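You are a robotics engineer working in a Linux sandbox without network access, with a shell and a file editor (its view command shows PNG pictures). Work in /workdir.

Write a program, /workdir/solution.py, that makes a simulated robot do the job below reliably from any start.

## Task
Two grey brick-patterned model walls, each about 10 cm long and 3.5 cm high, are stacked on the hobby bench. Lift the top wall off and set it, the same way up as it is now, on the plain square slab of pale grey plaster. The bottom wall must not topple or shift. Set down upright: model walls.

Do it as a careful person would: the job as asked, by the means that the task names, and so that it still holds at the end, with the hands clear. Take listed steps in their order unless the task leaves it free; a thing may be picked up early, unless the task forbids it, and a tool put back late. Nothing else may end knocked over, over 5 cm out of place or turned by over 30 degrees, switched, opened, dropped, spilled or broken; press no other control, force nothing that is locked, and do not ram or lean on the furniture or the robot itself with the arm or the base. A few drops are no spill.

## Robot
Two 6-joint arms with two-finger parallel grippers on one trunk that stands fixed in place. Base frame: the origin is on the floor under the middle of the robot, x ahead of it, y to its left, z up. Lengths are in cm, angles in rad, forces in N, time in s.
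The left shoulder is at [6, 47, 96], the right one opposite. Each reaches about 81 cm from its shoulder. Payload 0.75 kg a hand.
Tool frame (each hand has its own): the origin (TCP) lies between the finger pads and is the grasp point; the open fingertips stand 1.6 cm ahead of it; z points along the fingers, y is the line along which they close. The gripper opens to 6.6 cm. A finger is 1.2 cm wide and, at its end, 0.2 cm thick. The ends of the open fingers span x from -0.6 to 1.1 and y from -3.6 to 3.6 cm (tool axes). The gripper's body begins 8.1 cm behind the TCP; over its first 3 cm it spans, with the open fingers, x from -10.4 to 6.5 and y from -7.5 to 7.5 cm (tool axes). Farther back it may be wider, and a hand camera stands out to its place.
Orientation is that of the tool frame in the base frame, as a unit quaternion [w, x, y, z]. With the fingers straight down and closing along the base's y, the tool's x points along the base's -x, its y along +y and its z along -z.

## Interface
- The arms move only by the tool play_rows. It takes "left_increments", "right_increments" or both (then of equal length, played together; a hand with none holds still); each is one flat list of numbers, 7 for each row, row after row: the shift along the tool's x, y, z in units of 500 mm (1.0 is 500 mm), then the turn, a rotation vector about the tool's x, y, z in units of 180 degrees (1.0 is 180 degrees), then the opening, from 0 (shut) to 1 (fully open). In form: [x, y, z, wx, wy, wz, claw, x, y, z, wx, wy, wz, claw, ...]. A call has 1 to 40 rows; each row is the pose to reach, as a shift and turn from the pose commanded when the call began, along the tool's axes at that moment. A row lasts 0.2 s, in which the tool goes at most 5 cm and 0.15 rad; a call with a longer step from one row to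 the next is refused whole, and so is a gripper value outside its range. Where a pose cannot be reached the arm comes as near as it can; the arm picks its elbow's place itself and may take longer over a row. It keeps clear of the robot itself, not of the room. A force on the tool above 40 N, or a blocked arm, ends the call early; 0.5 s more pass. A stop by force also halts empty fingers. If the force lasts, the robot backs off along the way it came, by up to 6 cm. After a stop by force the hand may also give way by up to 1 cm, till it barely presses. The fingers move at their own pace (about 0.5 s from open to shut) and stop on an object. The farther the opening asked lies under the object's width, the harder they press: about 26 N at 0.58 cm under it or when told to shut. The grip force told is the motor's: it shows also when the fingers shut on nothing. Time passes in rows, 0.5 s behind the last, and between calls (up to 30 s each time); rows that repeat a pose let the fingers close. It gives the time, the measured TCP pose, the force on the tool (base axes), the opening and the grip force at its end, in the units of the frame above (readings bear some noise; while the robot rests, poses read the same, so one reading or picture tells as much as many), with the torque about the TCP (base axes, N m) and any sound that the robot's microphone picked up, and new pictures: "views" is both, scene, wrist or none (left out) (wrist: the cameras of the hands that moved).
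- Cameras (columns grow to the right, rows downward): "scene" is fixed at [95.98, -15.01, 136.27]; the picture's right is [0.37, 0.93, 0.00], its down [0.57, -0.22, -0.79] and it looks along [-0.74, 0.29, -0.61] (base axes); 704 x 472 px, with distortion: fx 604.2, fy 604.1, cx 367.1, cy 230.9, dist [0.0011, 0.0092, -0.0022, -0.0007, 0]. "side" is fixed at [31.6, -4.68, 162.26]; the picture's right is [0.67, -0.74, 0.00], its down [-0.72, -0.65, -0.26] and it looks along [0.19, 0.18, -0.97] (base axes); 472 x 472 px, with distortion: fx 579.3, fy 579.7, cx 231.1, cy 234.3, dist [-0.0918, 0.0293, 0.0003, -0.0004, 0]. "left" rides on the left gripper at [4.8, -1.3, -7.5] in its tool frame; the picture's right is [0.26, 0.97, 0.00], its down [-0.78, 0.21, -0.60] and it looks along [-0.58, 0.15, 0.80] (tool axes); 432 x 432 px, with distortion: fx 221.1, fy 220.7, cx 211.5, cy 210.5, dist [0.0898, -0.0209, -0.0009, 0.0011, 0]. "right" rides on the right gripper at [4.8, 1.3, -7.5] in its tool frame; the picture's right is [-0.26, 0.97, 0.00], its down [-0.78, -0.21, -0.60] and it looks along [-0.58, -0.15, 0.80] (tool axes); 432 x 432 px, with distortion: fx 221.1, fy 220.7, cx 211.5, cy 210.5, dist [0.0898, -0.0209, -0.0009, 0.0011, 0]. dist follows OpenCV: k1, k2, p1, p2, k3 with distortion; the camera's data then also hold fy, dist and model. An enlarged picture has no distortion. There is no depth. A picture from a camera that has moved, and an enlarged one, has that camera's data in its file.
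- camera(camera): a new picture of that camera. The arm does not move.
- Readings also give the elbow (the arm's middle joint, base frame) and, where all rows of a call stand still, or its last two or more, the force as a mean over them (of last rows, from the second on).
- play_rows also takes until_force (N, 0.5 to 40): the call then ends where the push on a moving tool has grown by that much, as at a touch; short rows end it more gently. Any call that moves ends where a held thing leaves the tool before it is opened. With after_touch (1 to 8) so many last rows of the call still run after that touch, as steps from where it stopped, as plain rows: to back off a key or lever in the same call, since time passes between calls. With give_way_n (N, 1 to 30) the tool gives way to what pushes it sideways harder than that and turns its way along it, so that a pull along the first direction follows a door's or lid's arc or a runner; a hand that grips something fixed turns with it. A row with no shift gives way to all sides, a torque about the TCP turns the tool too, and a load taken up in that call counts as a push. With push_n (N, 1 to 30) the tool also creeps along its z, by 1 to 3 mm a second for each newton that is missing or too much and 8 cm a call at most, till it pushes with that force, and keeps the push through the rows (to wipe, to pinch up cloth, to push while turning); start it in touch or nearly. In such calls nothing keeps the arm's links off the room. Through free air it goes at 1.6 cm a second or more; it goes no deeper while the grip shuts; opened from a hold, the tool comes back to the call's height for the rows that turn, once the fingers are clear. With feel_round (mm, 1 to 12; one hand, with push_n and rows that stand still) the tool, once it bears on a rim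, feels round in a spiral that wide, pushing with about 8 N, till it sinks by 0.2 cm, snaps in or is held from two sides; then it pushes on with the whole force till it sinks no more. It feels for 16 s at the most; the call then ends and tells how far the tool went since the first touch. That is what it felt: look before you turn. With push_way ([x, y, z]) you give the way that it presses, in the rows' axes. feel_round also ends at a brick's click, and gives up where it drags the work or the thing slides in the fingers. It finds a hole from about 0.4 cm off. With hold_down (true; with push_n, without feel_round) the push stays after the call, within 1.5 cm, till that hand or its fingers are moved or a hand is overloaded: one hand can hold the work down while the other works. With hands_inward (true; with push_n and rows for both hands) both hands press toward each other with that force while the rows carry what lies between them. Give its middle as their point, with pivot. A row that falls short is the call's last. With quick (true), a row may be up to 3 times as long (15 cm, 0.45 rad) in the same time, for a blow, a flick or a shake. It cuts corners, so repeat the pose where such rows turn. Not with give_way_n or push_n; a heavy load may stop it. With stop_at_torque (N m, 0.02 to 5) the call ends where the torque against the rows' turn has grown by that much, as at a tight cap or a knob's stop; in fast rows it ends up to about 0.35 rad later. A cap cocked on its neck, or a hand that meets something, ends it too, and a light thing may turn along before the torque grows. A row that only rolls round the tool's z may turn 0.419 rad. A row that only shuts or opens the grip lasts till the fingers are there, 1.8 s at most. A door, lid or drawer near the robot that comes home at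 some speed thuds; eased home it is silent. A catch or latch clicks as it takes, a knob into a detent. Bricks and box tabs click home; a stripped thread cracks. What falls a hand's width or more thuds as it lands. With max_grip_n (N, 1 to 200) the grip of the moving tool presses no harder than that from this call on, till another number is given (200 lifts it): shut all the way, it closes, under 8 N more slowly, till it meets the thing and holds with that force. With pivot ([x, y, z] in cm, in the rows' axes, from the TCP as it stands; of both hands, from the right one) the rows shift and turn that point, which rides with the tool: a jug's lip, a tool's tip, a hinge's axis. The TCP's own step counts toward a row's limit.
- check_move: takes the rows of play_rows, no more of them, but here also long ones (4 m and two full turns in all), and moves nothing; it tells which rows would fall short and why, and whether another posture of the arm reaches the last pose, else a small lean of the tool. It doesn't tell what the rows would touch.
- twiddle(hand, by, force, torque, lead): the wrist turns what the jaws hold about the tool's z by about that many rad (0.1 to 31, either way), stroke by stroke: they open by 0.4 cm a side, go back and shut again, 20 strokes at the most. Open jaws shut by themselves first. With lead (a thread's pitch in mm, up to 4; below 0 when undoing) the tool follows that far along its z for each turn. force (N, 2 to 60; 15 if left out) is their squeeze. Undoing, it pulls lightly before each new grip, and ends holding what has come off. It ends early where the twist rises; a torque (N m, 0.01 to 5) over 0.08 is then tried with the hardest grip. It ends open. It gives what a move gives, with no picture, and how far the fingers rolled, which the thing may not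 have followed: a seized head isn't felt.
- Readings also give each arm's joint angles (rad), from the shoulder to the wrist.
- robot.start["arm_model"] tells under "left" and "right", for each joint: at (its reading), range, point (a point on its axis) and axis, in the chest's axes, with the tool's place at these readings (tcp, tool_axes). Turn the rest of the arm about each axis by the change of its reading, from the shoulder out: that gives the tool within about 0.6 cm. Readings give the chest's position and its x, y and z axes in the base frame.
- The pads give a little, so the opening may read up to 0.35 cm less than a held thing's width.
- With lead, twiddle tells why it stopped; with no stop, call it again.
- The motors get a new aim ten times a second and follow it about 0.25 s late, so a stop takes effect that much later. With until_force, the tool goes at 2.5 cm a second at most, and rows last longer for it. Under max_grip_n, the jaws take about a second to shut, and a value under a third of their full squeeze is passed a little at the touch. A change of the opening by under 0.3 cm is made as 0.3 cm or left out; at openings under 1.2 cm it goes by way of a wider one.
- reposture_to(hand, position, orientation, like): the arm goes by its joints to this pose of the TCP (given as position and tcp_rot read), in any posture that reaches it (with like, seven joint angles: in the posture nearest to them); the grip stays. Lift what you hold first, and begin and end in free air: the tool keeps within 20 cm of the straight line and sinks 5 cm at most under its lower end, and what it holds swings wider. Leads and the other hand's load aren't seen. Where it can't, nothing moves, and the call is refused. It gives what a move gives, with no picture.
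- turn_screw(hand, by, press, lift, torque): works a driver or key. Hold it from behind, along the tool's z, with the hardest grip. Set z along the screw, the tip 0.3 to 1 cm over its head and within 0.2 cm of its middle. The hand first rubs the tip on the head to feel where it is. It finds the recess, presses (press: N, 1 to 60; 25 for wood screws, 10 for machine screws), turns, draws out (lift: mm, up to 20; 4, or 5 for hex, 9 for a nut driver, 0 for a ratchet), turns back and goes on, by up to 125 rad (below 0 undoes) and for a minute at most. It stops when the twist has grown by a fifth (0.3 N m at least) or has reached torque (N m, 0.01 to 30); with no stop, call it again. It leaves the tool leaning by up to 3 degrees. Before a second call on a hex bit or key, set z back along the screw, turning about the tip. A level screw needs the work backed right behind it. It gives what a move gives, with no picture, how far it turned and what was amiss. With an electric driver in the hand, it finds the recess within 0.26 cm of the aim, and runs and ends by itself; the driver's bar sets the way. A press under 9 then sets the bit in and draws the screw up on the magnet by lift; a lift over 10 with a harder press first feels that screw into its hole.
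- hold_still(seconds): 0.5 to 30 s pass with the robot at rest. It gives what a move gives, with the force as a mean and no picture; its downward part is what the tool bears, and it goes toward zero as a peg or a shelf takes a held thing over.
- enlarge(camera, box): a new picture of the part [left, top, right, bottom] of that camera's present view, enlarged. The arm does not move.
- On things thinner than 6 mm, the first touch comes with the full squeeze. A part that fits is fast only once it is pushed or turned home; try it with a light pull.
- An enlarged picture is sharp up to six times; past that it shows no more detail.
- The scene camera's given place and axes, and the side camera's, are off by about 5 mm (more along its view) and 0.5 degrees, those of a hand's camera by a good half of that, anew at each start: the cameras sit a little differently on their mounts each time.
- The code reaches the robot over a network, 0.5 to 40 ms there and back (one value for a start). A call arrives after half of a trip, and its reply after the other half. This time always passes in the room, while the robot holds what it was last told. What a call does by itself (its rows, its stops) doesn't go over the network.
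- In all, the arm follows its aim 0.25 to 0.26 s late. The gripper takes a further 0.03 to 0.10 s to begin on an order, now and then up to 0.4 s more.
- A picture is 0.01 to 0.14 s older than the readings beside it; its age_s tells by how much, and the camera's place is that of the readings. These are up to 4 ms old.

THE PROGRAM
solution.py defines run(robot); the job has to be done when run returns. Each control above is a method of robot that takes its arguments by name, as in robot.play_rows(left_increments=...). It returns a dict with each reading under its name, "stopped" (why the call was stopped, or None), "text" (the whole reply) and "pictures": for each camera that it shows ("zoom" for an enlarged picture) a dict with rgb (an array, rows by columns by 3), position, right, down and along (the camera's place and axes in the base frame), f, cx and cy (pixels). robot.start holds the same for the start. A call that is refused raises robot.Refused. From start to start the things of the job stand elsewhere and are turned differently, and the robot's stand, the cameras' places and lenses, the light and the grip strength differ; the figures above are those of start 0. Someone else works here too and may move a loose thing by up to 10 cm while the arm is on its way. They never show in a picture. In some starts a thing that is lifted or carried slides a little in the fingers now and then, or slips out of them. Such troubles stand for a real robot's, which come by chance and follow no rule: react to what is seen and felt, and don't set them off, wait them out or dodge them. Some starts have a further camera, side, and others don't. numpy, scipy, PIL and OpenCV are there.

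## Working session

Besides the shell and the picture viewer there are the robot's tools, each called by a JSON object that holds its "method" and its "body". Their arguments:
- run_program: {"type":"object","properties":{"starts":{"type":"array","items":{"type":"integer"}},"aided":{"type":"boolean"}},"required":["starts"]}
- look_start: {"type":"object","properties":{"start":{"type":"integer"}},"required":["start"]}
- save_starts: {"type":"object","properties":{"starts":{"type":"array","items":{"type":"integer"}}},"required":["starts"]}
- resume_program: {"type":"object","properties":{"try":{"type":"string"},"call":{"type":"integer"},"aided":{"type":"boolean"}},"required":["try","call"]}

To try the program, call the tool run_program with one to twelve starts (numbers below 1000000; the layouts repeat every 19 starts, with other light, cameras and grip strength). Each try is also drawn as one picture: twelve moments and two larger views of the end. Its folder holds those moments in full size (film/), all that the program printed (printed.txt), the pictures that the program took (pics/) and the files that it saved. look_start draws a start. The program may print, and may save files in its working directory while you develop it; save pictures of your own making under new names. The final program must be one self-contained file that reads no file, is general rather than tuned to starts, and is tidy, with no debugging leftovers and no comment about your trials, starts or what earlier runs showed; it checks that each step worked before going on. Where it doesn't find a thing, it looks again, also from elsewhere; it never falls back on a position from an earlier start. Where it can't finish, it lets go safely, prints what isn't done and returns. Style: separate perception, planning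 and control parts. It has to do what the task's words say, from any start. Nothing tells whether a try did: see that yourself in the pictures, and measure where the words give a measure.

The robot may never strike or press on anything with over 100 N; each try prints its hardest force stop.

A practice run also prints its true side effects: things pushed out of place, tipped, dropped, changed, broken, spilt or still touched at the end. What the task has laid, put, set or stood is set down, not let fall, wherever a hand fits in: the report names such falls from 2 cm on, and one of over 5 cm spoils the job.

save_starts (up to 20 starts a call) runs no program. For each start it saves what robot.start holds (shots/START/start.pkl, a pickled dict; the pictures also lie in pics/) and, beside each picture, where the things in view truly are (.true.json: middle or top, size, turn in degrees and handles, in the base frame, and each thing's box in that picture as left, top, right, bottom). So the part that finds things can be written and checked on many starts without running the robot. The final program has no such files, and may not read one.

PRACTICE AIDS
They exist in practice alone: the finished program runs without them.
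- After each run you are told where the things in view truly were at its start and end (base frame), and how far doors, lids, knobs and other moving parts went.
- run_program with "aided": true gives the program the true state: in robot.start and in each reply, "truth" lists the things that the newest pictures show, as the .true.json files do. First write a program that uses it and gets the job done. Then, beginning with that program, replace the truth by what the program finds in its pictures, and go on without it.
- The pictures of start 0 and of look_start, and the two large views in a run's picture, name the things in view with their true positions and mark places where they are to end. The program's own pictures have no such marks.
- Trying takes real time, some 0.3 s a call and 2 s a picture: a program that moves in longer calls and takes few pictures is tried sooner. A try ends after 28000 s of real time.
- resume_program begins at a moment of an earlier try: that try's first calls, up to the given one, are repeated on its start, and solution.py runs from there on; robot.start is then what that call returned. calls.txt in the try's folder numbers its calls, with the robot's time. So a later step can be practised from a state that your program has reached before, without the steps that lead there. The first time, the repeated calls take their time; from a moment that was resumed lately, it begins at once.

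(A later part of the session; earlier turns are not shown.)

```bash
cd /workdir && sed -n 1,520p solution.py
```

```text
"""Lift the top model wall off the stack and stand it on the plaster slab.

The fixed cameras find the things, a hand camera measures them against the
fingers, and the wall is carried level, close over the bench.  Where no one
arm reaches both places, one arm stands the wall on a clear spot of the bench
and the other takes it from there.  Each step is checked by sight and by touch;
a thing that has been moved, or a wall that has slipped from the fingers, is
looked for again.  Lengths are in cm, angles in rad.
"""
from dataclasses import dataclass, field, replace
from functools import cached_property
from itertools import product

import cv2
import numpy as np
from scipy.spatial.transform import Rotation

BENCH_Z, BENCH_THICKNESS = 80.0, 4.5
WALL_SIZE = np.array([10.0, 2.2, 3.6])
SLAB_SIZE = np.array([9.0, 9.0, 1.8])
BRICK_LENGTH, BRICK_HEIGHT = 2.0, 1.2
FULL_OPENING, PAD_AHEAD = 6.6, 1.2
WORK_MIDDLE, WORK_EXTENT = np.array([60.0, 0.0, BENCH_Z]), (14.0, 40.0)
FARTHEST_X, MOVE_RANGE = 76.0, 13.0
AHEAD, LEFT, UP = np.eye(3)
FLAT = AHEAD + LEFT


class Setback(Exception):
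    """A step did not work; the job goes on from a fresh look."""


class Unfinished(Exception):
    """The job can't be finished."""


# ================================================================== geometry

def first(items):
    return items[0]


def turn(vector):
    """Rotation matrix (or a stack of them) of a rotation vector."""
    return Rotation.from_rotvec(vector).as_matrix()


def turn_of(matrix):
    return Rotation.from_matrix(matrix).as_rotvec()


def about(axis, angle):
    """Rotation matrix about a unit axis; an array of angles gives an array of matrices."""
    skew = np.cross(np.eye(3), axis)
    angle = np.asarray(angle, float)[..., None, None]
    return np.eye(3) + np.sin(angle) * skew + (1 - np.cos(angle)) * (skew @ skew)


def unit(vectors):
    return vectors / np.maximum(np.linalg.norm(vectors, axis=-1, keepdims=True), 1e-9)


def wrap(angle, period=2 * np.pi):
    return (angle + period / 2) % period - period / 2


@dataclass(frozen=True, eq=False)
class Pose:
    """A frame, or an array of frames: its origin, and its axes as the columns of a matrix."""
    origin: np.ndarray
    axes: np.ndarray

    @staticmethod
    def level(origin, heading):
        return Pose(np.array(origin, float), about(UP, heading))

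    def __matmul__(self, other):
        return Pose(self.origin + (self.axes @ other.origin[..., None])[..., 0], self.axes @ other.axes)

    def __getitem__(self, index):
        return Pose(self.origin[index], self.axes[index])

    def inverse(self):
        return Pose(-self.origin @ self.axes, self.axes.T)

    def place(self, points):
        if self.origin.ndim == 1:
            return points @ self.axes.T + self.origin
        return points @ np.swapaxes(self.axes, -1, -2) + self.origin[..., None, :]

    def local(self, points):
        return (points - self.origin) @ self.axes

    def shifted(self, shift):
        return Pose(self.origin + shift, self.axes)

    def toward(self, other, share):
        return Pose(self.origin + share * (other.origin - self.origin),
                    turn(share * turn_of(other.axes @ self.axes.T)) @ self.axes)

    def apart(self, other):
        """Distance and angle to another pose."""
        return (np.linalg.norm(other.origin - self.origin),
                np.linalg.norm(turn_of(other.axes @ self.axes.T)))

    @property
    def heading(self):
        return np.arctan2(self.axes[..., 1, 0], self.axes[..., 0, 0])


STILL = Pose(np.zeros(3), np.eye(3))
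HALF_TURN = Pose.level(np.zeros(3), np.pi)
UPRIGHT, ON_SIDE, ON_END = np.eye(3), about(AHEAD, np.pi / 2), about(LEFT, np.pi / 2)


@dataclass(frozen=True, eq=False)
class Block:
    """A box with rounded edges: a wall, the stack of both, or the slab."""
    pose: Pose
    size: np.ndarray
    rounding: float
    bricks: bool

    @staticmethod
    def wall(x=0.0, y=0.0, heading=0.0, foot=BENCH_Z, storeys=1):
        size = WALL_SIZE * [1, 1, storeys]
        return Block(Pose.level([x, y, foot + size[2] / 2], heading), size, 0.15, True)

    @staticmethod
    def slab(x=0.0, y=0.0, heading=0.0):
        return Block(Pose.level([x, y, BENCH_Z + SLAB_SIZE[2] / 2], heading), SLAB_SIZE, 0.3, False)

    def moved(self, motion):
        return replace(self, pose=motion @ self.pose)

    def at(self, pose):
        return replace(self, pose=pose)

    def resting(self, axes, foot=BENCH_Z):
        """The block over the origin, with these axes and its lowest corner at this height."""
        return self.at(Pose((foot + np.abs(axes[2]) @ self.size / 2) * UP, axes))

    def levelled(self):
        """The block, turned the shortest way onto one of its faces."""
        rises = self.pose.axes[2]
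        upward = self.pose.axes @ (np.sign(rises) * (np.abs(rises) == np.abs(rises).max()))
        lean = np.arccos(min(upward[2], 1.0))
        return self.at(Pose(self.pose.origin, turn(lean * unit(np.cross(upward, UP))) @ self.pose.axes))

    @property
    def level(self):
        return np.abs(self.pose.axes[2]).max() > 0.99999

    @property
    def top(self):
        return self.corners()[:, 2].max()

    def lattice(self, count, share=1.0):
        """Points spread evenly through this share of the block, `count` along each edge."""
        shares = np.array(list(product(np.linspace(-share / 2, share / 2, count), repeat=3)))
        return self.pose.place(shares * self.size)

    def corners(self):
        return self.lattice(2)

    def distance(self, points):
        """How far points lie outside the block."""
        beyond = np.abs(self.pose.local(points)) - self.size / 2
        return np.linalg.norm(np.maximum(beyond, 0.0), axis=-1)

    def in_line(self, eye, points, margin=0.0):
        """Whether the lines of sight from the eye through the points meet the block."""
        start = self.pose.local(eye)
        rays = self.pose.local(points) - start
        rays = np.where(np.abs(rays) < 1e-9, 1e-9, rays)
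        half = self.size / 2 + margin
        a, b = (-half - start) / rays, (half - start) / rays
        enter, leave = np.minimum(a, b).max(-1), np.maximum(a, b).min(-1)
        return (enter < leave) & (leave > 0)

    def outline(self, eye, spacing):
        """Points on the edges with their tangents and outward normals, and the angle of view that
        each stands for (0 off the silhouette).  The eye may be an array of shape (n, 1, 3)."""
        core = self.size / 2 - self.rounding
        points, pieces, one, other = [], [], [], []
        for k, s1, s2 in product(range(3), (-1, 1), (-1, 1)):
            along, n1, n2 = np.roll(np.eye(3), -k, axis=0) * [[1], [s1], [s2]]
            count = max(3, int(round(self.size[k] / spacing)))
            for share in (np.arange(count) + 0.5) / count * 2 - 1:
                points.append((along * share + n1 + n2) * core)
                pieces.append(along * self.size / count), one.append(n1), other.append(n2)
        points, pieces, one, other = map(np.array, (points, pieces, one, other))
        sight = self.pose.local(eye) - points
        a, b = (sight * one).sum(-1, keepdims=True), (sight * other).sum(-1, keepdims=True)
        normals = unit(np.abs(b) * one + np.abs(a) * other)
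        back = self.pose.axes.T
        return (self.pose.place(points + self.rounding * normals), unit(pieces) @ back,
                normals @ back, (a * b < 0)[..., 0] * angle_of_view(pieces, sight))

    def joints(self, eye, spacing):
        """Points on the mortar joints that face the eye, with their tangents, the angle of view
        that each stands for and the step to the next joint."""
        half = self.size / 2
        face = half - self.rounding / 3
        x, y, z = np.eye(3)
        lines = [(x * at + z * side * face[2], y, z * side, x * BRICK_LENGTH)
                 for at, side in product(np.arange(BRICK_LENGTH - half[0], half[0] - 0.1, BRICK_LENGTH), (-1, 1))]
        for at, side in product(np.arange(BRICK_HEIGHT - half[2], half[2] - 0.1, BRICK_HEIGHT), (-1, 1)):
            lines.append((z * at + x * side * face[0], y, x * side, z * BRICK_HEIGHT))
            lines.append((z * at + y * side * face[1], x, y * side, z * BRICK_HEIGHT))
        rows, eye = [], self.pose.local(eye)
        for middle, along, outward, pitch in lines if self.bricks else []:
            if unit(eye - middle) @ outward > 0.15:
                span = half @ along - 0.35
                count = min(10, int(2 * span / spacing) + 2)
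                rows += [(middle + at * along, along * 2 * (half @ along) / count, pitch)
                         for at in np.linspace(-span, span, count)]
        points, pieces, pitches = np.reshape(rows, (-1, 3, 3)).transpose(1, 0, 2)
        back = self.pose.axes.T
        return self.pose.place(points), unit(pieces) @ back, angle_of_view(pieces, eye - points), pitches @ back


def headroom(points, obstacles, margin):
    """How high the points are above the bench, or above the level obstacles that they are within `margin` of."""
    ground = np.full(len(points), BENCH_Z)
    for block in obstacles:
        over = (np.abs(block.pose.local(points)) < block.size / 2 + margin)[:, :2].all(1)
        ground[over] = np.maximum(ground[over], block.top)
    return (points[:, 2] - ground).min()


def dropped(block, supports):
    """The block, let fall straight down onto one of its faces."""
    flat = block.levelled()
    return flat.at(flat.pose.shifted(-headroom(flat.lattice(7), supports, -0.5) * UP))


def angle_of_view(pieces, sights):
    return np.linalg.norm(np.cross(pieces, sights), axis=-1) / (sights * sights).sum(-1)


class Chain:
    """Kinematics of one arm, with the lengths taken from the robot's model of it.
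    The six joints are: yaw, shoulder, elbow, forearm roll, wrist pitch, hand roll."""
    MOVING = [0, 1, 3, 4, 5, 6]

    def __init__(self, start, side):
        model = start["arm_model"][side]
        shoulder, elbow, wrist = np.array(model["point"])[[1, 3, 5]]
        self.shoulder = shoulder + start["chest position"]
        self.upper, self.fore, self.hand = np.linalg.norm(
            [elbow - shoulder, wrist - elbow, model["tcp"] - wrist], axis=1)
        self.reach = self.upper + self.fore + self.hand
        self.sign = np.sign(model["axis"][0][2])
        upper = (elbow - shoulder) @ about(UP, self.sign * model["at"][0])
        self.crook = np.arctan2(upper[0], upper[2]) - model["at"][1]
        self.limits = np.array(model["range"])[self.MOVING]

    def wrist(self, tool):
        return tool.origin - self.hand * tool.axes[..., 2]

    def slack(self, tool):
        """How much farther the arm could stretch with the tool in this pose."""
        return self.upper + self.fore - np.linalg.norm(self.wrist(tool) - self.shoulder, axis=-1)

    def drawn_in(self, tool, slack):
        """The pose, moved toward the shoulder if need be so that this much slack is left."""
        outward = unit((self.wrist(tool) - self.shoulder) * FLAT)
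        while self.slack(tool) < slack and (self.wrist(tool) - self.shoulder) @ outward > 1:
            tool = tool.shifted(-0.02 * outward)
        return tool

    def joints(self, tool):
        x, y, z = np.moveaxis(self.wrist(tool) - self.shoulder, -1, 0)
        span = np.minimum(np.sqrt(x * x + y * y + z * z), self.upper + self.fore - 1e-6)
        heading, slope = np.arctan2(y, x), np.arctan2(np.hypot(x, y), z)
        excess = (self.upper ** 2 - self.fore ** 2) / span
        upper = slope - np.arccos((span + excess) / (2 * self.upper)) - self.crook
        fore = slope + np.arccos((span - excess) / (2 * self.fore))
        hand = about(LEFT, -fore) @ about(UP, -heading) @ tool.axes
        return np.stack([self.sign * heading, upper, fore - upper,
                         self.sign * np.arctan2(hand[..., 1, 2], hand[..., 0, 2]),
                         np.arccos(np.clip(hand[..., 2, 2], -1, 1)),
                         self.sign * np.arctan2(hand[..., 2, 1], -hand[..., 2, 0])], -1)

    def elbow(self, joints):
        axes = about(UP, self.sign * joints[0]) @ about(LEFT, joints[1] + self.crook)
        return self.shoulder + self.upper * axes[:, 2]

    def tool(self, joints):
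        yaw, shoulder, elbow, roll, pitch, spin = joints
        fore = about(UP, self.sign * yaw) @ about(LEFT, shoulder + elbow)
        axes = fore @ about(UP, self.sign * roll) @ about(LEFT, pitch) @ about(UP, self.sign * spin)
        return Pose(self.elbow(joints) + self.fore * fore[:, 2] + self.hand * axes[:, 2], axes)


# ================================================================ perception

class View:
    """A picture with its camera, and the colour measures that the fits use."""
    BURNT = 248

    def __init__(self, picture, camera=None):
        axes = np.column_stack([picture["right"], picture["down"], picture["along"]])
        self.camera = camera or Pose(np.array(picture["position"], float), axes)
        self.focal = np.array([picture["f"], picture.get("fy", picture["f"])], float)
        self.centre = np.array([picture["cx"], picture["cy"]], float)
        self.dist = np.array(picture.get("dist", np.zeros(5)), float)
        self.rgb = cv2.GaussianBlur(np.asarray(picture["rgb"], np.float32), (0, 0), 0.6)
        self.bright = self.rgb.mean(2)
        self.chroma = self.rgb[..., 0] - self.rgb[..., 2]
        self.open = np.ones(self.bright.shape, np.uint8)

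    @property
    def eye(self):
        return self.camera.origin

    def project(self, points):
        """Pixels of points; far outside the picture for what the lens can't see."""
        local = self.camera.local(points)
        x, y = np.moveaxis(local[..., :2] / np.maximum(local[..., 2:], 0.05), -1, 0)
        k1, k2, p1, p2, k3 = self.dist
        r2 = x * x + y * y
        bent = np.minimum(r2, 2.0)
        radial = 1 + bent * (k1 + bent * (k2 + bent * k3))
        flat = np.stack([x * radial + 2 * p1 * x * y + p2 * (r2 + 2 * x * x),
                         y * radial + 2 * p2 * x * y + p1 * (r2 + 2 * y * y)], -1)
        return np.clip(flat * self.focal + self.centre, -5000, 5000)

    def pixel_size(self, points):
        return np.maximum(self.camera.local(points)[..., 2:], 0.5) / self.focal[0]

    @staticmethod
    def read(image, pixels):
        """Values of an image at pixels, 0 outside it."""
        count = int(np.prod(pixels.shape[:-1]))
        grid = np.zeros((count // 1024 + 1, 1024, 2), np.float32)
        grid.reshape(-1, 2)[:count] = pixels.reshape(-1, 2)
        values = cv2.remap(image, grid, None, cv2.INTER_LINEAR)
        return values.reshape(-1, *image.shape[2:])[:count].reshape(pixels.shape[:-1] + image.shape[2:])

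    def sees(self, pixels):
        inside = ((pixels > 1) & (pixels < np.array(self.open.shape[::-1]) - 2)).all(-1)
        return inside & (self.read(self.open, pixels) > 0)

    def hide(self, points, margin=3):
        """Leave out the part of the picture that the hull of these points covers."""
        hull = cv2.convexHull(np.round(self.project(points)).astype(np.int32))
        cv2.fillConvexPoly(self.open, hull, 0)
        cv2.polylines(self.open, [hull], True, 0, 2 * margin)

    def wood(self):
        """Brightness and chroma of the bare bench.  Where the picture is burnt out, its blue still tells them."""
        pixels = self.project(np.mgrid[52:74:0.7, -50:50:0.7, BENCH_Z:BENCH_Z + 1].reshape(3, -1).T)
        colours = self.read(self.rgb, pixels[self.sees(pixels)])
        bright, chroma, blue = colours.mean(1), colours[:, 0] - colours[:, 2], colours[:, 2]
        timber = (chroma > 0.35 * bright) & (bright > 60) | (colours[:, 0] > self.BURNT)
        if timber.sum() < 20:
            return 160.0, 100.0
        lit = timber & (bright > 0.6 * np.percentile(bright[timber], 93))
        bright, chroma, blue = (np.median(values[lit]) for values in (bright, chroma, blue))
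        return max(bright, 1.33 * blue), max(chroma, 0.62 * blue)

    def greyness(self):
        """1 where a pixel has the colour of plaster, 0 on wood and on what is black."""
        bright, chroma = self.wood()
        shade = self.bright / bright
        limit = np.interp(shade, [0.2, 0.5, 1.2, 1.45], [0.2, 0.44, 0.48, 0.25])
        pale = np.clip((limit - self.chroma / chroma) / 0.16 + 0.5, 0, 1)
        white = np.clip((self.rgb[..., 2] - min(bright, 225)) / 20, 0, 1)
        pale = np.where(self.rgb[..., 0] > self.BURNT, np.minimum(pale, white), pale)
        return (pale * np.clip((shade - 0.15) / 0.1, 0, 1)).astype(np.float32)

    def blank(self, pixels):
        """Whether the picture is burnt white all round these pixels, so that it can show no edge there."""
        return self.read(cv2.erode(self.rgb[..., 2], np.ones((5, 5), np.uint8)), pixels) > self.BURNT - 15

    def grooves(self):
        """1 on thin dark lines, such as mortar joints, and 0 elsewhere."""
        around = cv2.morphologyEx(self.bright, cv2.MORPH_CLOSE, np.ones((11, 11), np.uint8))
        return np.clip(((around - self.bright) / (around + 15) - 0.04) / 0.1, 0, 1)

    def find_edges(self, points, tangents, normals, reach, kind):
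        """Look along each normal, up to `reach` pixels, for an edge of the given kind.
        Returns its offset in pixels and how clear it is (0 to 1)."""
        size = self.pixel_size(points)
        steps = np.arange(-np.ceil(reach) - 2, np.ceil(reach) + 2.1, 0.5)
        across = points[:, None] + (normals * size)[:, None] * steps[:, None]
        along = (tangents * size)[:, None, None] * np.array([-1.2, 0, 1.2])[:, None, None]
        pixels = self.project(across[:, None] + along)
        colour = self.read(self.rgb, pixels).mean(1)
        seen = self.sees(pixels).all(1)
        bright, chroma = colour.mean(-1), colour[..., 0] - colour[..., 2]
        level = (bright * seen).sum(1, keepdims=True) / np.maximum(seen.sum(1, keepdims=True), 1) + 15
        rise = (bright[:, 5:-1] - bright[:, 1:-5]) / level
        if kind == "joint":
            answer = 2 * (np.minimum(bright[:, 6:], bright[:, :-6]) - bright[:, 3:-3]) / level
        elif kind == "finger":
            answer = rise
        else:
            answer = np.hypot(np.maximum(chroma[:, 5:-1] - chroma[:, 1:-5], 0) / level * 1.5, 0.4 * rise)
        steps, valid = steps[3:-3], seen[:, 6:] & seen[:, :-6]
        near = np.exp(-0.5 * (steps / reach) ** 2) * (np.abs(steps) <= reach)
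        best = np.clip(np.argmax(answer * near * valid, 1), 1, len(steps) - 2)
        rows = np.arange(len(points))
        before, peak, after = (answer[rows, best + k] for k in (-1, 0, 1))
        shift = np.clip(0.5 * (after - before) / np.maximum(2 * peak - before - after, 1e-6), -1, 1)
        usable = valid[rows, best - 1] & valid[rows, best + 1] & valid[:, len(steps) // 2]
        return steps[best] + 0.5 * shift, np.clip((peak - 0.02) / 0.2, 0, 1) * usable


def small_motion(vector, pivot):
    """The motion that shifts by a vector's first three numbers and turns about a pivot by its last three."""
    axes = turn(vector[..., 3:])
    return Pose(pivot + vector[..., :3] - axes @ pivot, axes)


def align(view, marks, pivot, spread, start=None, reaches=(6, 4, 3, 2.5, 2, 2)):
    """Find the small motion that lays a model's edges on those in the picture.

    marks(motion, reach) gives the model's points, their normals, the offset and clarity
    of the edge found at each, and the length in pixels that each stands for.  Spread is
    the covariance of the motion.  Returns its vector and the share of the edges found.
    """
    vector = np.zeros(6) if start is None else np.array(start, float)
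    stiffness = np.linalg.inv(spread)
    agreed = 0.0
    for reach in reaches:
        points, normals, offsets, clarity, lengths = marks(small_motion(vector, pivot), reach)
        if len(points) < 8:
            return vector, 0.0
        rows = np.hstack([normals, np.cross(points - pivot - vector[:3], normals)]) / view.pixel_size(points)
        step = np.zeros(6)
        for scale in (0.6 * reach, 0.4 * reach, max(0.25 * reach, 0.7), max(0.2 * reach, 0.7)):
            misses = offsets - rows @ step
            trust = 0.3 * clarity * np.minimum(lengths / 4, 2) / (1 + (misses / scale) ** 2)
            step = np.linalg.solve(rows.T @ (rows * trust[:, None]) + stiffness,
                                   rows.T @ (trust * offsets) - stiffness @ vector)
        vector = vector + step
        agreed = np.average((np.abs(offsets - rows @ step) < 0.75 * reach) & (clarity > 0.1), weights=lengths)
    return vector, agreed




# The edge of a finger as the hand camera sees it: tool x, distance outward from the pad, tool z.
FINGER_EDGE = np.array([[1.29, 1.48, -0.97], [0.76, 0.10, 1.82], [-0.25, 0.06, 1.72], [-1.55, 0.42, -1.97]])


def finger_edges(opening):
    return [(FINGER_EDGE + [0, opening / 2, 0]) * [1, side, 1] for side in (-1, 1)]


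def calibrate_mount(picture, mount, opening):
    """Correct a hand camera's pose in the tool frame by where it sees the fingers.
    Returns the pose and the share of the fingers' edges that was found."""
    view = View(picture, mount)
    points, tangents, outward = [], [], []
    for edge in finger_edges(opening):
        for a, b, count in zip(edge, edge[1:], (12, 4, 12)):
            for share in np.arange(1, count + 1) / (count + 1):
                points.append(a + share * (b - a)), tangents.append(unit(b - a))
                outward.append(points[-1] - edge.mean(0))
    points, tangents = np.array(points), np.array(tangents)

    def marks(motion, reach):
        at, along = motion.place(points), tangents @ motion.axes.T
        normals = unit(np.cross(along, at - view.eye))
        normals *= np.sign((normals * outward).sum(1, keepdims=True))
        return (at, normals, *view.find_edges(at, along, normals, reach, "finger"), np.full(len(at), 4.0))

    spread = np.diag([0.3] * 3 + [0.005] * 3) ** 2
    vector, agreed = align(view, marks, view.eye, spread, reaches=(18, 14, 10, 6, 3, 2, 2))
    return small_motion(vector, view.eye).inverse() @ mount, agreed


def hide_fingers(view, tool, opening):
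    for edge in finger_edges(opening):
        roots = edge[[0, 3]] + 0.8 * (edge[[0, 3]] - edge[[1, 2]])
        view.hide(tool.place(np.vstack([edge, roots])))


def outline_contrast(view, grey, block, others, motions, margin, bright=None):
    """For each motion of the block, how much greyer it is just inside its outline than outside.
    Given the picture's brightness, a step in that counts too."""
    eyes = np.einsum("nji,nj->ni", motions.axes, view.eye - motions.origin)[:, None]
    points, _, normals, rim = block.outline(eyes, 1.4 if bright is None else 0.9)
    step = normals * margin * np.linalg.norm(points - eyes, axis=-1, keepdims=True) / view.focal[0]
    inner, outer = (view.project(motions.place(points + side * step)) for side in (-1, 1))
    valid = view.sees(inner) & view.sees(outer)
    within = view.read(grey, inner)
    contrast = within - view.read(grey, outer)
    for other in others:
        contrast = np.where(other.in_line(eyes, points + step), 0.5 * within, contrast)
    if bright is not None:
        a, b = view.read(bright, inner), view.read(bright, outer)
        contrast = contrast + 0.4 * within * np.minimum(np.abs(a - b) / (a + b + 30) / 0.12, 1)
    return (np.where(valid, contrast, 0.3) * rim).sum(1) / np.maximum(rim.sum(1), 1e-6)


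def joint_contrast(view, grey, grooves, block, motions):
    """For each motion of the block, how clearly the picture shows grooves between plain grey bricks."""
    points, _, angles, pitches = block.joints(view.eye, 0.6)
    if not len(points):
        return 0.0
    on, before, after = (view.project(motions.place(points + share * pitches)) for share in (0.0, -0.5, 0.5))
    bricks = np.minimum(view.read(grey, before), view.read(grey, after))
    contrast = view.read(grooves, on) - np.maximum(view.read(grooves, before), view.read(grooves, after))
    return np.average(bricks * (0.2 + contrast), axis=1, weights=angles)


def block_marks(view, block, others):
    """The function that `align` needs for a block: its silhouette and its joints."""
    spacing = float(np.clip(6 * view.pixel_size(block.pose.origin)[0], 0.25, 1.0))

    def marks(motion, reach):
        moved = block.moved(motion)
        points, tangents, normals, angles = moved.outline(view.eye, spacing)
        used = (angles > 0) & view.sees(view.project(points))
        points, tangents, normals, angles = points[used], tangents[used], normals[used], angles[used]
```

{"method": "run_program", "body": {"starts": [3000,3001,3002,3003,3004,3005,3006,3007,3008,3009,3010,3011]}}

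```text
start 3000: the program ran to its end; ended at 125 s after 86 calls; force stops 0; side effects: none; picture: runs/043_start3000/film.png
truly, at the start (base frame, cm): model wall middle [58.0, 14.9, 85.4], turned -90.0 degrees; plaster model base middle [64.3, -12.9, 80.9], turned -18.0 degrees; model wall middle [58.0, 14.9, 81.8], turned -90.0 degrees; dice tower middle [57.5, 69.5, 88.5], turned 0.0 degrees; nickel middle [52.9, 88.5, 80.5], turned 111.0 degrees; quarter middle [56.5, 87.9, 80.5], turned 19.0 degrees; dime middle [54.3, 92.9, 80.5], turned 44.0 degrees; quarter middle [52.7, 95.9, 80.5], turned -23.0 degrees; coin dish middle [55.5, 93.5, 80.6], turned -90.0 degrees; arcade token middle [58.1, 91.3, 80.5], turned -48.0 degrees; arcade token middle [56.9, 95.1, 80.5], turned -115.0 degrees; quarter middle [53.3, 99.3, 80.5], turned -90.0 degrees; arcade token middle [57.5, 98.5, 80.5], turned 178.0 degrees; game cartridge middle [70.8, 75.0, 84.2], turned -90.0 degrees; die middle [77.5, -18.0, 80.8], turned -50.0 degrees; art brush middle [75.0, -28.5, 80.5], turned -82.0 degrees
truly, at the end (base frame, cm): model wall middle [64.4, -12.8, 83.6], turned -135.0 degrees; plaster model base middle [64.3, -12.9, 80.9], turned -18.0 degrees; model wall middle [58.0, 14.9, 81.8], turned -90.0 degrees
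The top wall stands on the slab.

start 3001: the program ran to its end; ended at 119 s after 85 calls; force stops 0; side effects: none; picture: runs/043_start3001/film.png
truly, at the start (base frame, cm): model wall middle [53.7, 10.0, 85.4], turned -90.0 degrees; plaster model base middle [60.4, -13.8, 80.9], turned -164.0 degrees; model wall middle [53.7, 10.0, 81.8], turned -90.0 degrees
truly, at the end (base frame, cm): model wall middle [60.5, -13.8, 83.6], turned -125.0 degrees; plaster model base middle [60.4, -13.8, 80.9], turned -164.0 degrees; model wall middle [53.7, 10.0, 81.8], turned -90.0 degrees
The top wall stands on the slab.

start 3002: the program ran to its end; ended at 63 s after 45 calls; force stops 0; side effects: none; picture: runs/043_start3002/film.png
truly, at the start (base frame, cm): model wall middle [54.7, 15.0, 85.4], turned -90.0 degrees; plaster model base middle [54.9, 0.8, 80.9], turned -88.0 degrees; model wall middle [54.7, 15.0, 81.8], turned -90.0 degrees; rechargeable battery middle [77.4, 34.5, 83.0], turned -90.0 degrees
truly, at the end (base frame, cm): model wall middle [54.9, 0.9, 83.6], turned -55.0 degrees; plaster model base middle [54.9, 0.8, 80.9], turned -88.0 degrees; model wall middle [54.7, 15.0, 81.8], turned -90.0 degrees
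The top wall stands on the slab.

start 3003: the program ran to its end; ended at 69 s after 49 calls; force stops 0; side effects: none; picture: runs/043_start3003/film.png
truly, at the start (base frame, cm): model wall middle [51.9, 5.0, 85.4], turned -90.0 degrees; plaster model base middle [62.9, -4.4, 80.9], turned 16.0 degrees; model wall middle [51.9, 5.0, 81.8], turned -90.0 degrees; dice tower middle [57.5, 69.5, 88.5], turned 0.0 degrees; nickel middle [52.9, 88.5, 80.5], turned 111.0 degrees; quarter middle [56.5, 87.9, 80.5], turned 19.0 degrees; coin dish middle [55.5, 93.5, 80.6], turned -90.0 degrees; arcade token middle [58.1, 91.3, 80.5], turned -48.0 degrees; game cartridge middle [70.8, 75.0, 84.2], turned -90.0 degrees
truly, at the end (base frame, cm): model wall middle [63.0, -4.5, 83.6], turned -124.0 degrees; plaster model base middle [62.9, -4.4, 80.9], turned 16.0 degrees; model wall middle [51.9, 5.0, 81.8], turned -90.0 degrees; dice tower middle [57.5, 69.5, 88.5], turned 0.0 degrees
The top wall stands on the slab.

start 3004: the program ran to its end; ended at 69 s after 47 calls; force stops 0; side effects: none; picture: runs/043_start3004/film.png
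truly, at the start (base frame, cm): model wall middle [61.7, 15.0, 85.4], turned -90.0 degrees; plaster model base middle [53.5, 0.2, 80.9], turned 146.0 degrees; model wall middle [61.7, 15.0, 81.8], turned -90.0 degrees
truly, at the end (base frame, cm): model wall middle [53.6, 0.1, 83.6], turned -67.0 degrees; plaster model base middle [53.5, 0.2, 80.9], turned 146.0 degrees; model wall middle [61.7, 15.0, 81.8], turned -89.0 degrees
The top wall stands on the slab.

start 3005: the program ran to its end; ended at 68 s after 45 calls; force stops 0; side effects: none; picture: runs/043_start3005/film.png
truly, at the start (base frame, cm): model wall middle [58.0, 11.2, 85.4], turned -90.0 degrees; plaster model base middle [56.6, -2.8, 80.9], turned -87.0 degrees; model wall middle [58.0, 11.2, 81.8], turned -90.0 degrees
truly, at the end (base frame, cm): model wall middle [56.6, -2.8, 83.6], turned -56.0 degrees; plaster model base middle [56.6, -2.8, 80.9], turned -87.0 degrees; model wall middle [58.0, 11.2, 81.8], turned -90.0 degrees
The top wall stands on the slab.

start 3006: the program ran to its end; ended at 133 s after 90 calls; force stops 0; side effects: none; picture: runs/043_start3006/film.png
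truly, at the start (base frame, cm): model wall middle [58.0, 7.0, 85.4], turned -90.0 degrees; plaster model base middle [65.1, -11.2, 80.9], turned -129.0 degrees; model wall middle [58.0, 7.0, 81.8], turned -90.0 degrees; dice tower middle [57.5, 79.5, 88.5], turned 0.0 degrees; quarter middle [56.5, 97.9, 80.5], turned 19.0 degrees
truly, at the end (base frame, cm): model wall middle [65.2, -11.1, 83.6], turned -153.0 degrees; plaster model base middle [65.1, -11.2, 80.9], turned -129.0 degrees; model wall middle [58.0, 7.0, 81.8], turned -90.0 degrees
The top wall stands on the slab.

start 3007: the program ran to its end; ended at 71 s after 46 calls; force stops 0; side effects: none; picture: runs/043_start3007/film.png
truly, at the start (base frame, cm): model wall middle [67.2, 15.0, 85.4], turned -90.0 degrees; plaster model base middle [58.6, -2.8, 80.9], turned 174.0 degrees; model wall middle [67.2, 15.0, 81.8], turned -90.0 degrees
truly, at the end (base frame, cm): model wall middle [58.9, -2.5, 83.6], turned -64.0 degrees; plaster model base middle [58.6, -2.8, 80.9], turned 174.0 degrees; model wall middle [67.2, 15.0, 81.8], turned -89.0 degrees
The top wall stands on the slab.

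start 3008: the program ran to its end; ended at 121 s after 83 calls; force stops 0; side effects: none; picture: runs/043_start3008/film.png
truly, at the start (base frame, cm): model wall middle [53.9, 15.0, 85.4], turned -90.0 degrees; plaster model base middle [55.9, -15.6, 80.9], turned 87.0 degrees; model wall middle [53.9, 15.0, 81.8], turned -90.0 degrees
truly, at the end (base frame, cm): model wall middle [56.1, -15.5, 83.6], turned -112.0 degrees; plaster model base middle [55.9, -15.6, 80.9], turned 87.0 degrees; model wall middle [53.9, 15.0, 81.8], turned -90.0 degrees
truly, parts that move: teal gamepad left thumb stick turns from 0 (shut) to 20 (open) degrees: -0 at the start, -0 to -0 on the way, -0 at the end; teal gamepad left stick base turns from 0 (shut) to 20 (open) degrees: 0 at the start, 0 to 0 on the way, 0 at the end; teal gamepad right thumb stick turns from 0 (shut) to 20 (open) degrees: -0 at the start, -0 to -0 on the way, -0 at the end
The top wall stands on the slab.

start 3009: the program ran to its end; ended at 130 s after 83 calls; force stops 0; side effects: none; picture: runs/043_start3009/film.png
truly, at the start (base frame, cm): model wall middle [58.0, 5.0, 85.4], turned -90.0 degrees; plaster model base middle [63.1, -8.8, 80.9], turned -94.0 degrees; model wall middle [58.0, 5.0, 81.8], turned -90.0 degrees
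truly, at the end (base frame, cm): model wall middle [63.4, -8.9, 83.6], turned -145.0 degrees; plaster model base middle [63.1, -8.8, 80.9], turned -94.0 degrees; model wall middle [58.0, 5.0, 81.8], turned -90.0 degrees
truly, parts that move: resin curing box door turns from 0 (shut) to 120 (open) degrees: 0 at the start, 0 to 0 on the way, 0 at the end; resin curing box start button slides from 0 (shut) to 3 (open) mm: -0 at the start, -0 to -0 on the way, -0 at the end
The top wall stands on the slab.

start 3010: the program ran to its end; ended at 131 s after 85 calls; force stops 0; side effects: none; picture: runs/043_start3010/film.png
truly, at the start (base frame, cm): model wall middle [58.0, 16.1, 85.4], turned -90.0 degrees; plaster model base middle [65.9, -8.0, 80.9], turned 100.0 degrees; model wall middle [58.0, 16.1, 81.8], turned -90.0 degrees; dice tower middle [57.5, 69.5, 88.5], turned 0.0 degrees; nickel middle [52.9, 88.5, 80.5], turned 111.0 degrees; quarter middle [56.5, 87.9, 80.5], turned 19.0 degrees; dime middle [54.3, 92.9, 80.5], turned 44.0 degrees; quarter middle [52.7, 95.9, 80.5], turned -23.0 degrees; coin dish middle [55.5, 93.5, 80.6], turned -90.0 degrees; arcade token middle [58.1, 91.3, 80.5], turned -48.0 degrees; arcade token middle [56.9, 95.1, 80.5], turned -115.0 degrees; quarter middle [53.3, 99.3, 80.5], turned -90.0 degrees; arcade token middle [57.5, 98.5, 80.5], turned 178.0 degrees; game cartridge middle [70.8, 75.0, 84.2], turned -90.0 degrees
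truly, at the end (base frame, cm): model wall middle [65.8, -7.9, 83.6], turned -141.0 degrees; plaster model base middle [65.9, -8.0, 80.9], turned 100.0 degrees; model wall middle [58.0, 16.1, 81.8], turned -90.0 degrees; dice tower middle [57.5, 69.5, 88.5], turned 0.0 degrees
The top wall stands on the slab.

start 3011: the program ran to its end; ended at 119 s after 85 calls; force stops 0; side effects: none; picture: runs/043_start3011/film.png
truly, at the start (base frame, cm): model wall middle [63.0, 14.8, 85.4], turned -90.0 degrees; plaster model base middle [60.6, -15.4, 80.9], turned 33.0 degrees; model wall middle [63.0, 14.8, 81.8], turned -90.0 degrees; dice tower middle [62.5, 74.5, 88.5], turned 0.0 degrees; quarter middle [61.5, 92.9, 80.5], turned 19.0 degrees; coin dish middle [60.5, 98.5, 80.6], turned -90.0 degrees; arcade token middle [63.1, 96.3, 80.5], turned -48.0 degrees
truly, at the end (base frame, cm): model wall middle [60.9, -15.5, 83.6], turned -113.0 degrees; plaster model base middle [60.6, -15.4, 80.9], turned 33.0 degrees; model wall middle [63.0, 14.8, 81.8], turned -89.0 degrees
truly, parts that move: teal gamepad left thumb stick turns from 0 (shut) to 20 (open) degrees: -0 at the start, -0 to -0 on the way, -0 at the end
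The top wall stands on the slab.
```

```bash
cd /workdir && cat src/*.py | cmp - solution.py && echo "solution.py is the plain build"; ls runs | tail -14; for d in runs/043_start30*; do echo "== $d"; cat $d/printed.txt; done
```

```text
solution.py is the plain build
042_start2045
042_start2057
043_start3000
043_start3001
043_start3002
043_start3003
043_start3004
043_start3005
043_start3006
043_start3007
043_start3008
043_start3009
043_start3010
043_start3011
== runs/043_start3000
The top wall stands on the slab.
== runs/043_start3001
The top wall stands on the slab.
== runs/043_start3002
The top wall stands on the slab.
== runs/043_start3003
The top wall stands on the slab.
== runs/043_start3004
The top wall stands on the slab.
== runs/043_start3005
The top wall stands on the slab.
== runs/043_start3006
The top wall stands on the slab.
== runs/043_start3007
The top wall stands on the slab.
== runs/043_start3008
The top wall stands on the slab.
== runs/043_start3009
The top wall stands on the slab.
== runs/043_start3010
The top wall stands on the slab.
== runs/043_start3011
The top wall stands on the slab.
```

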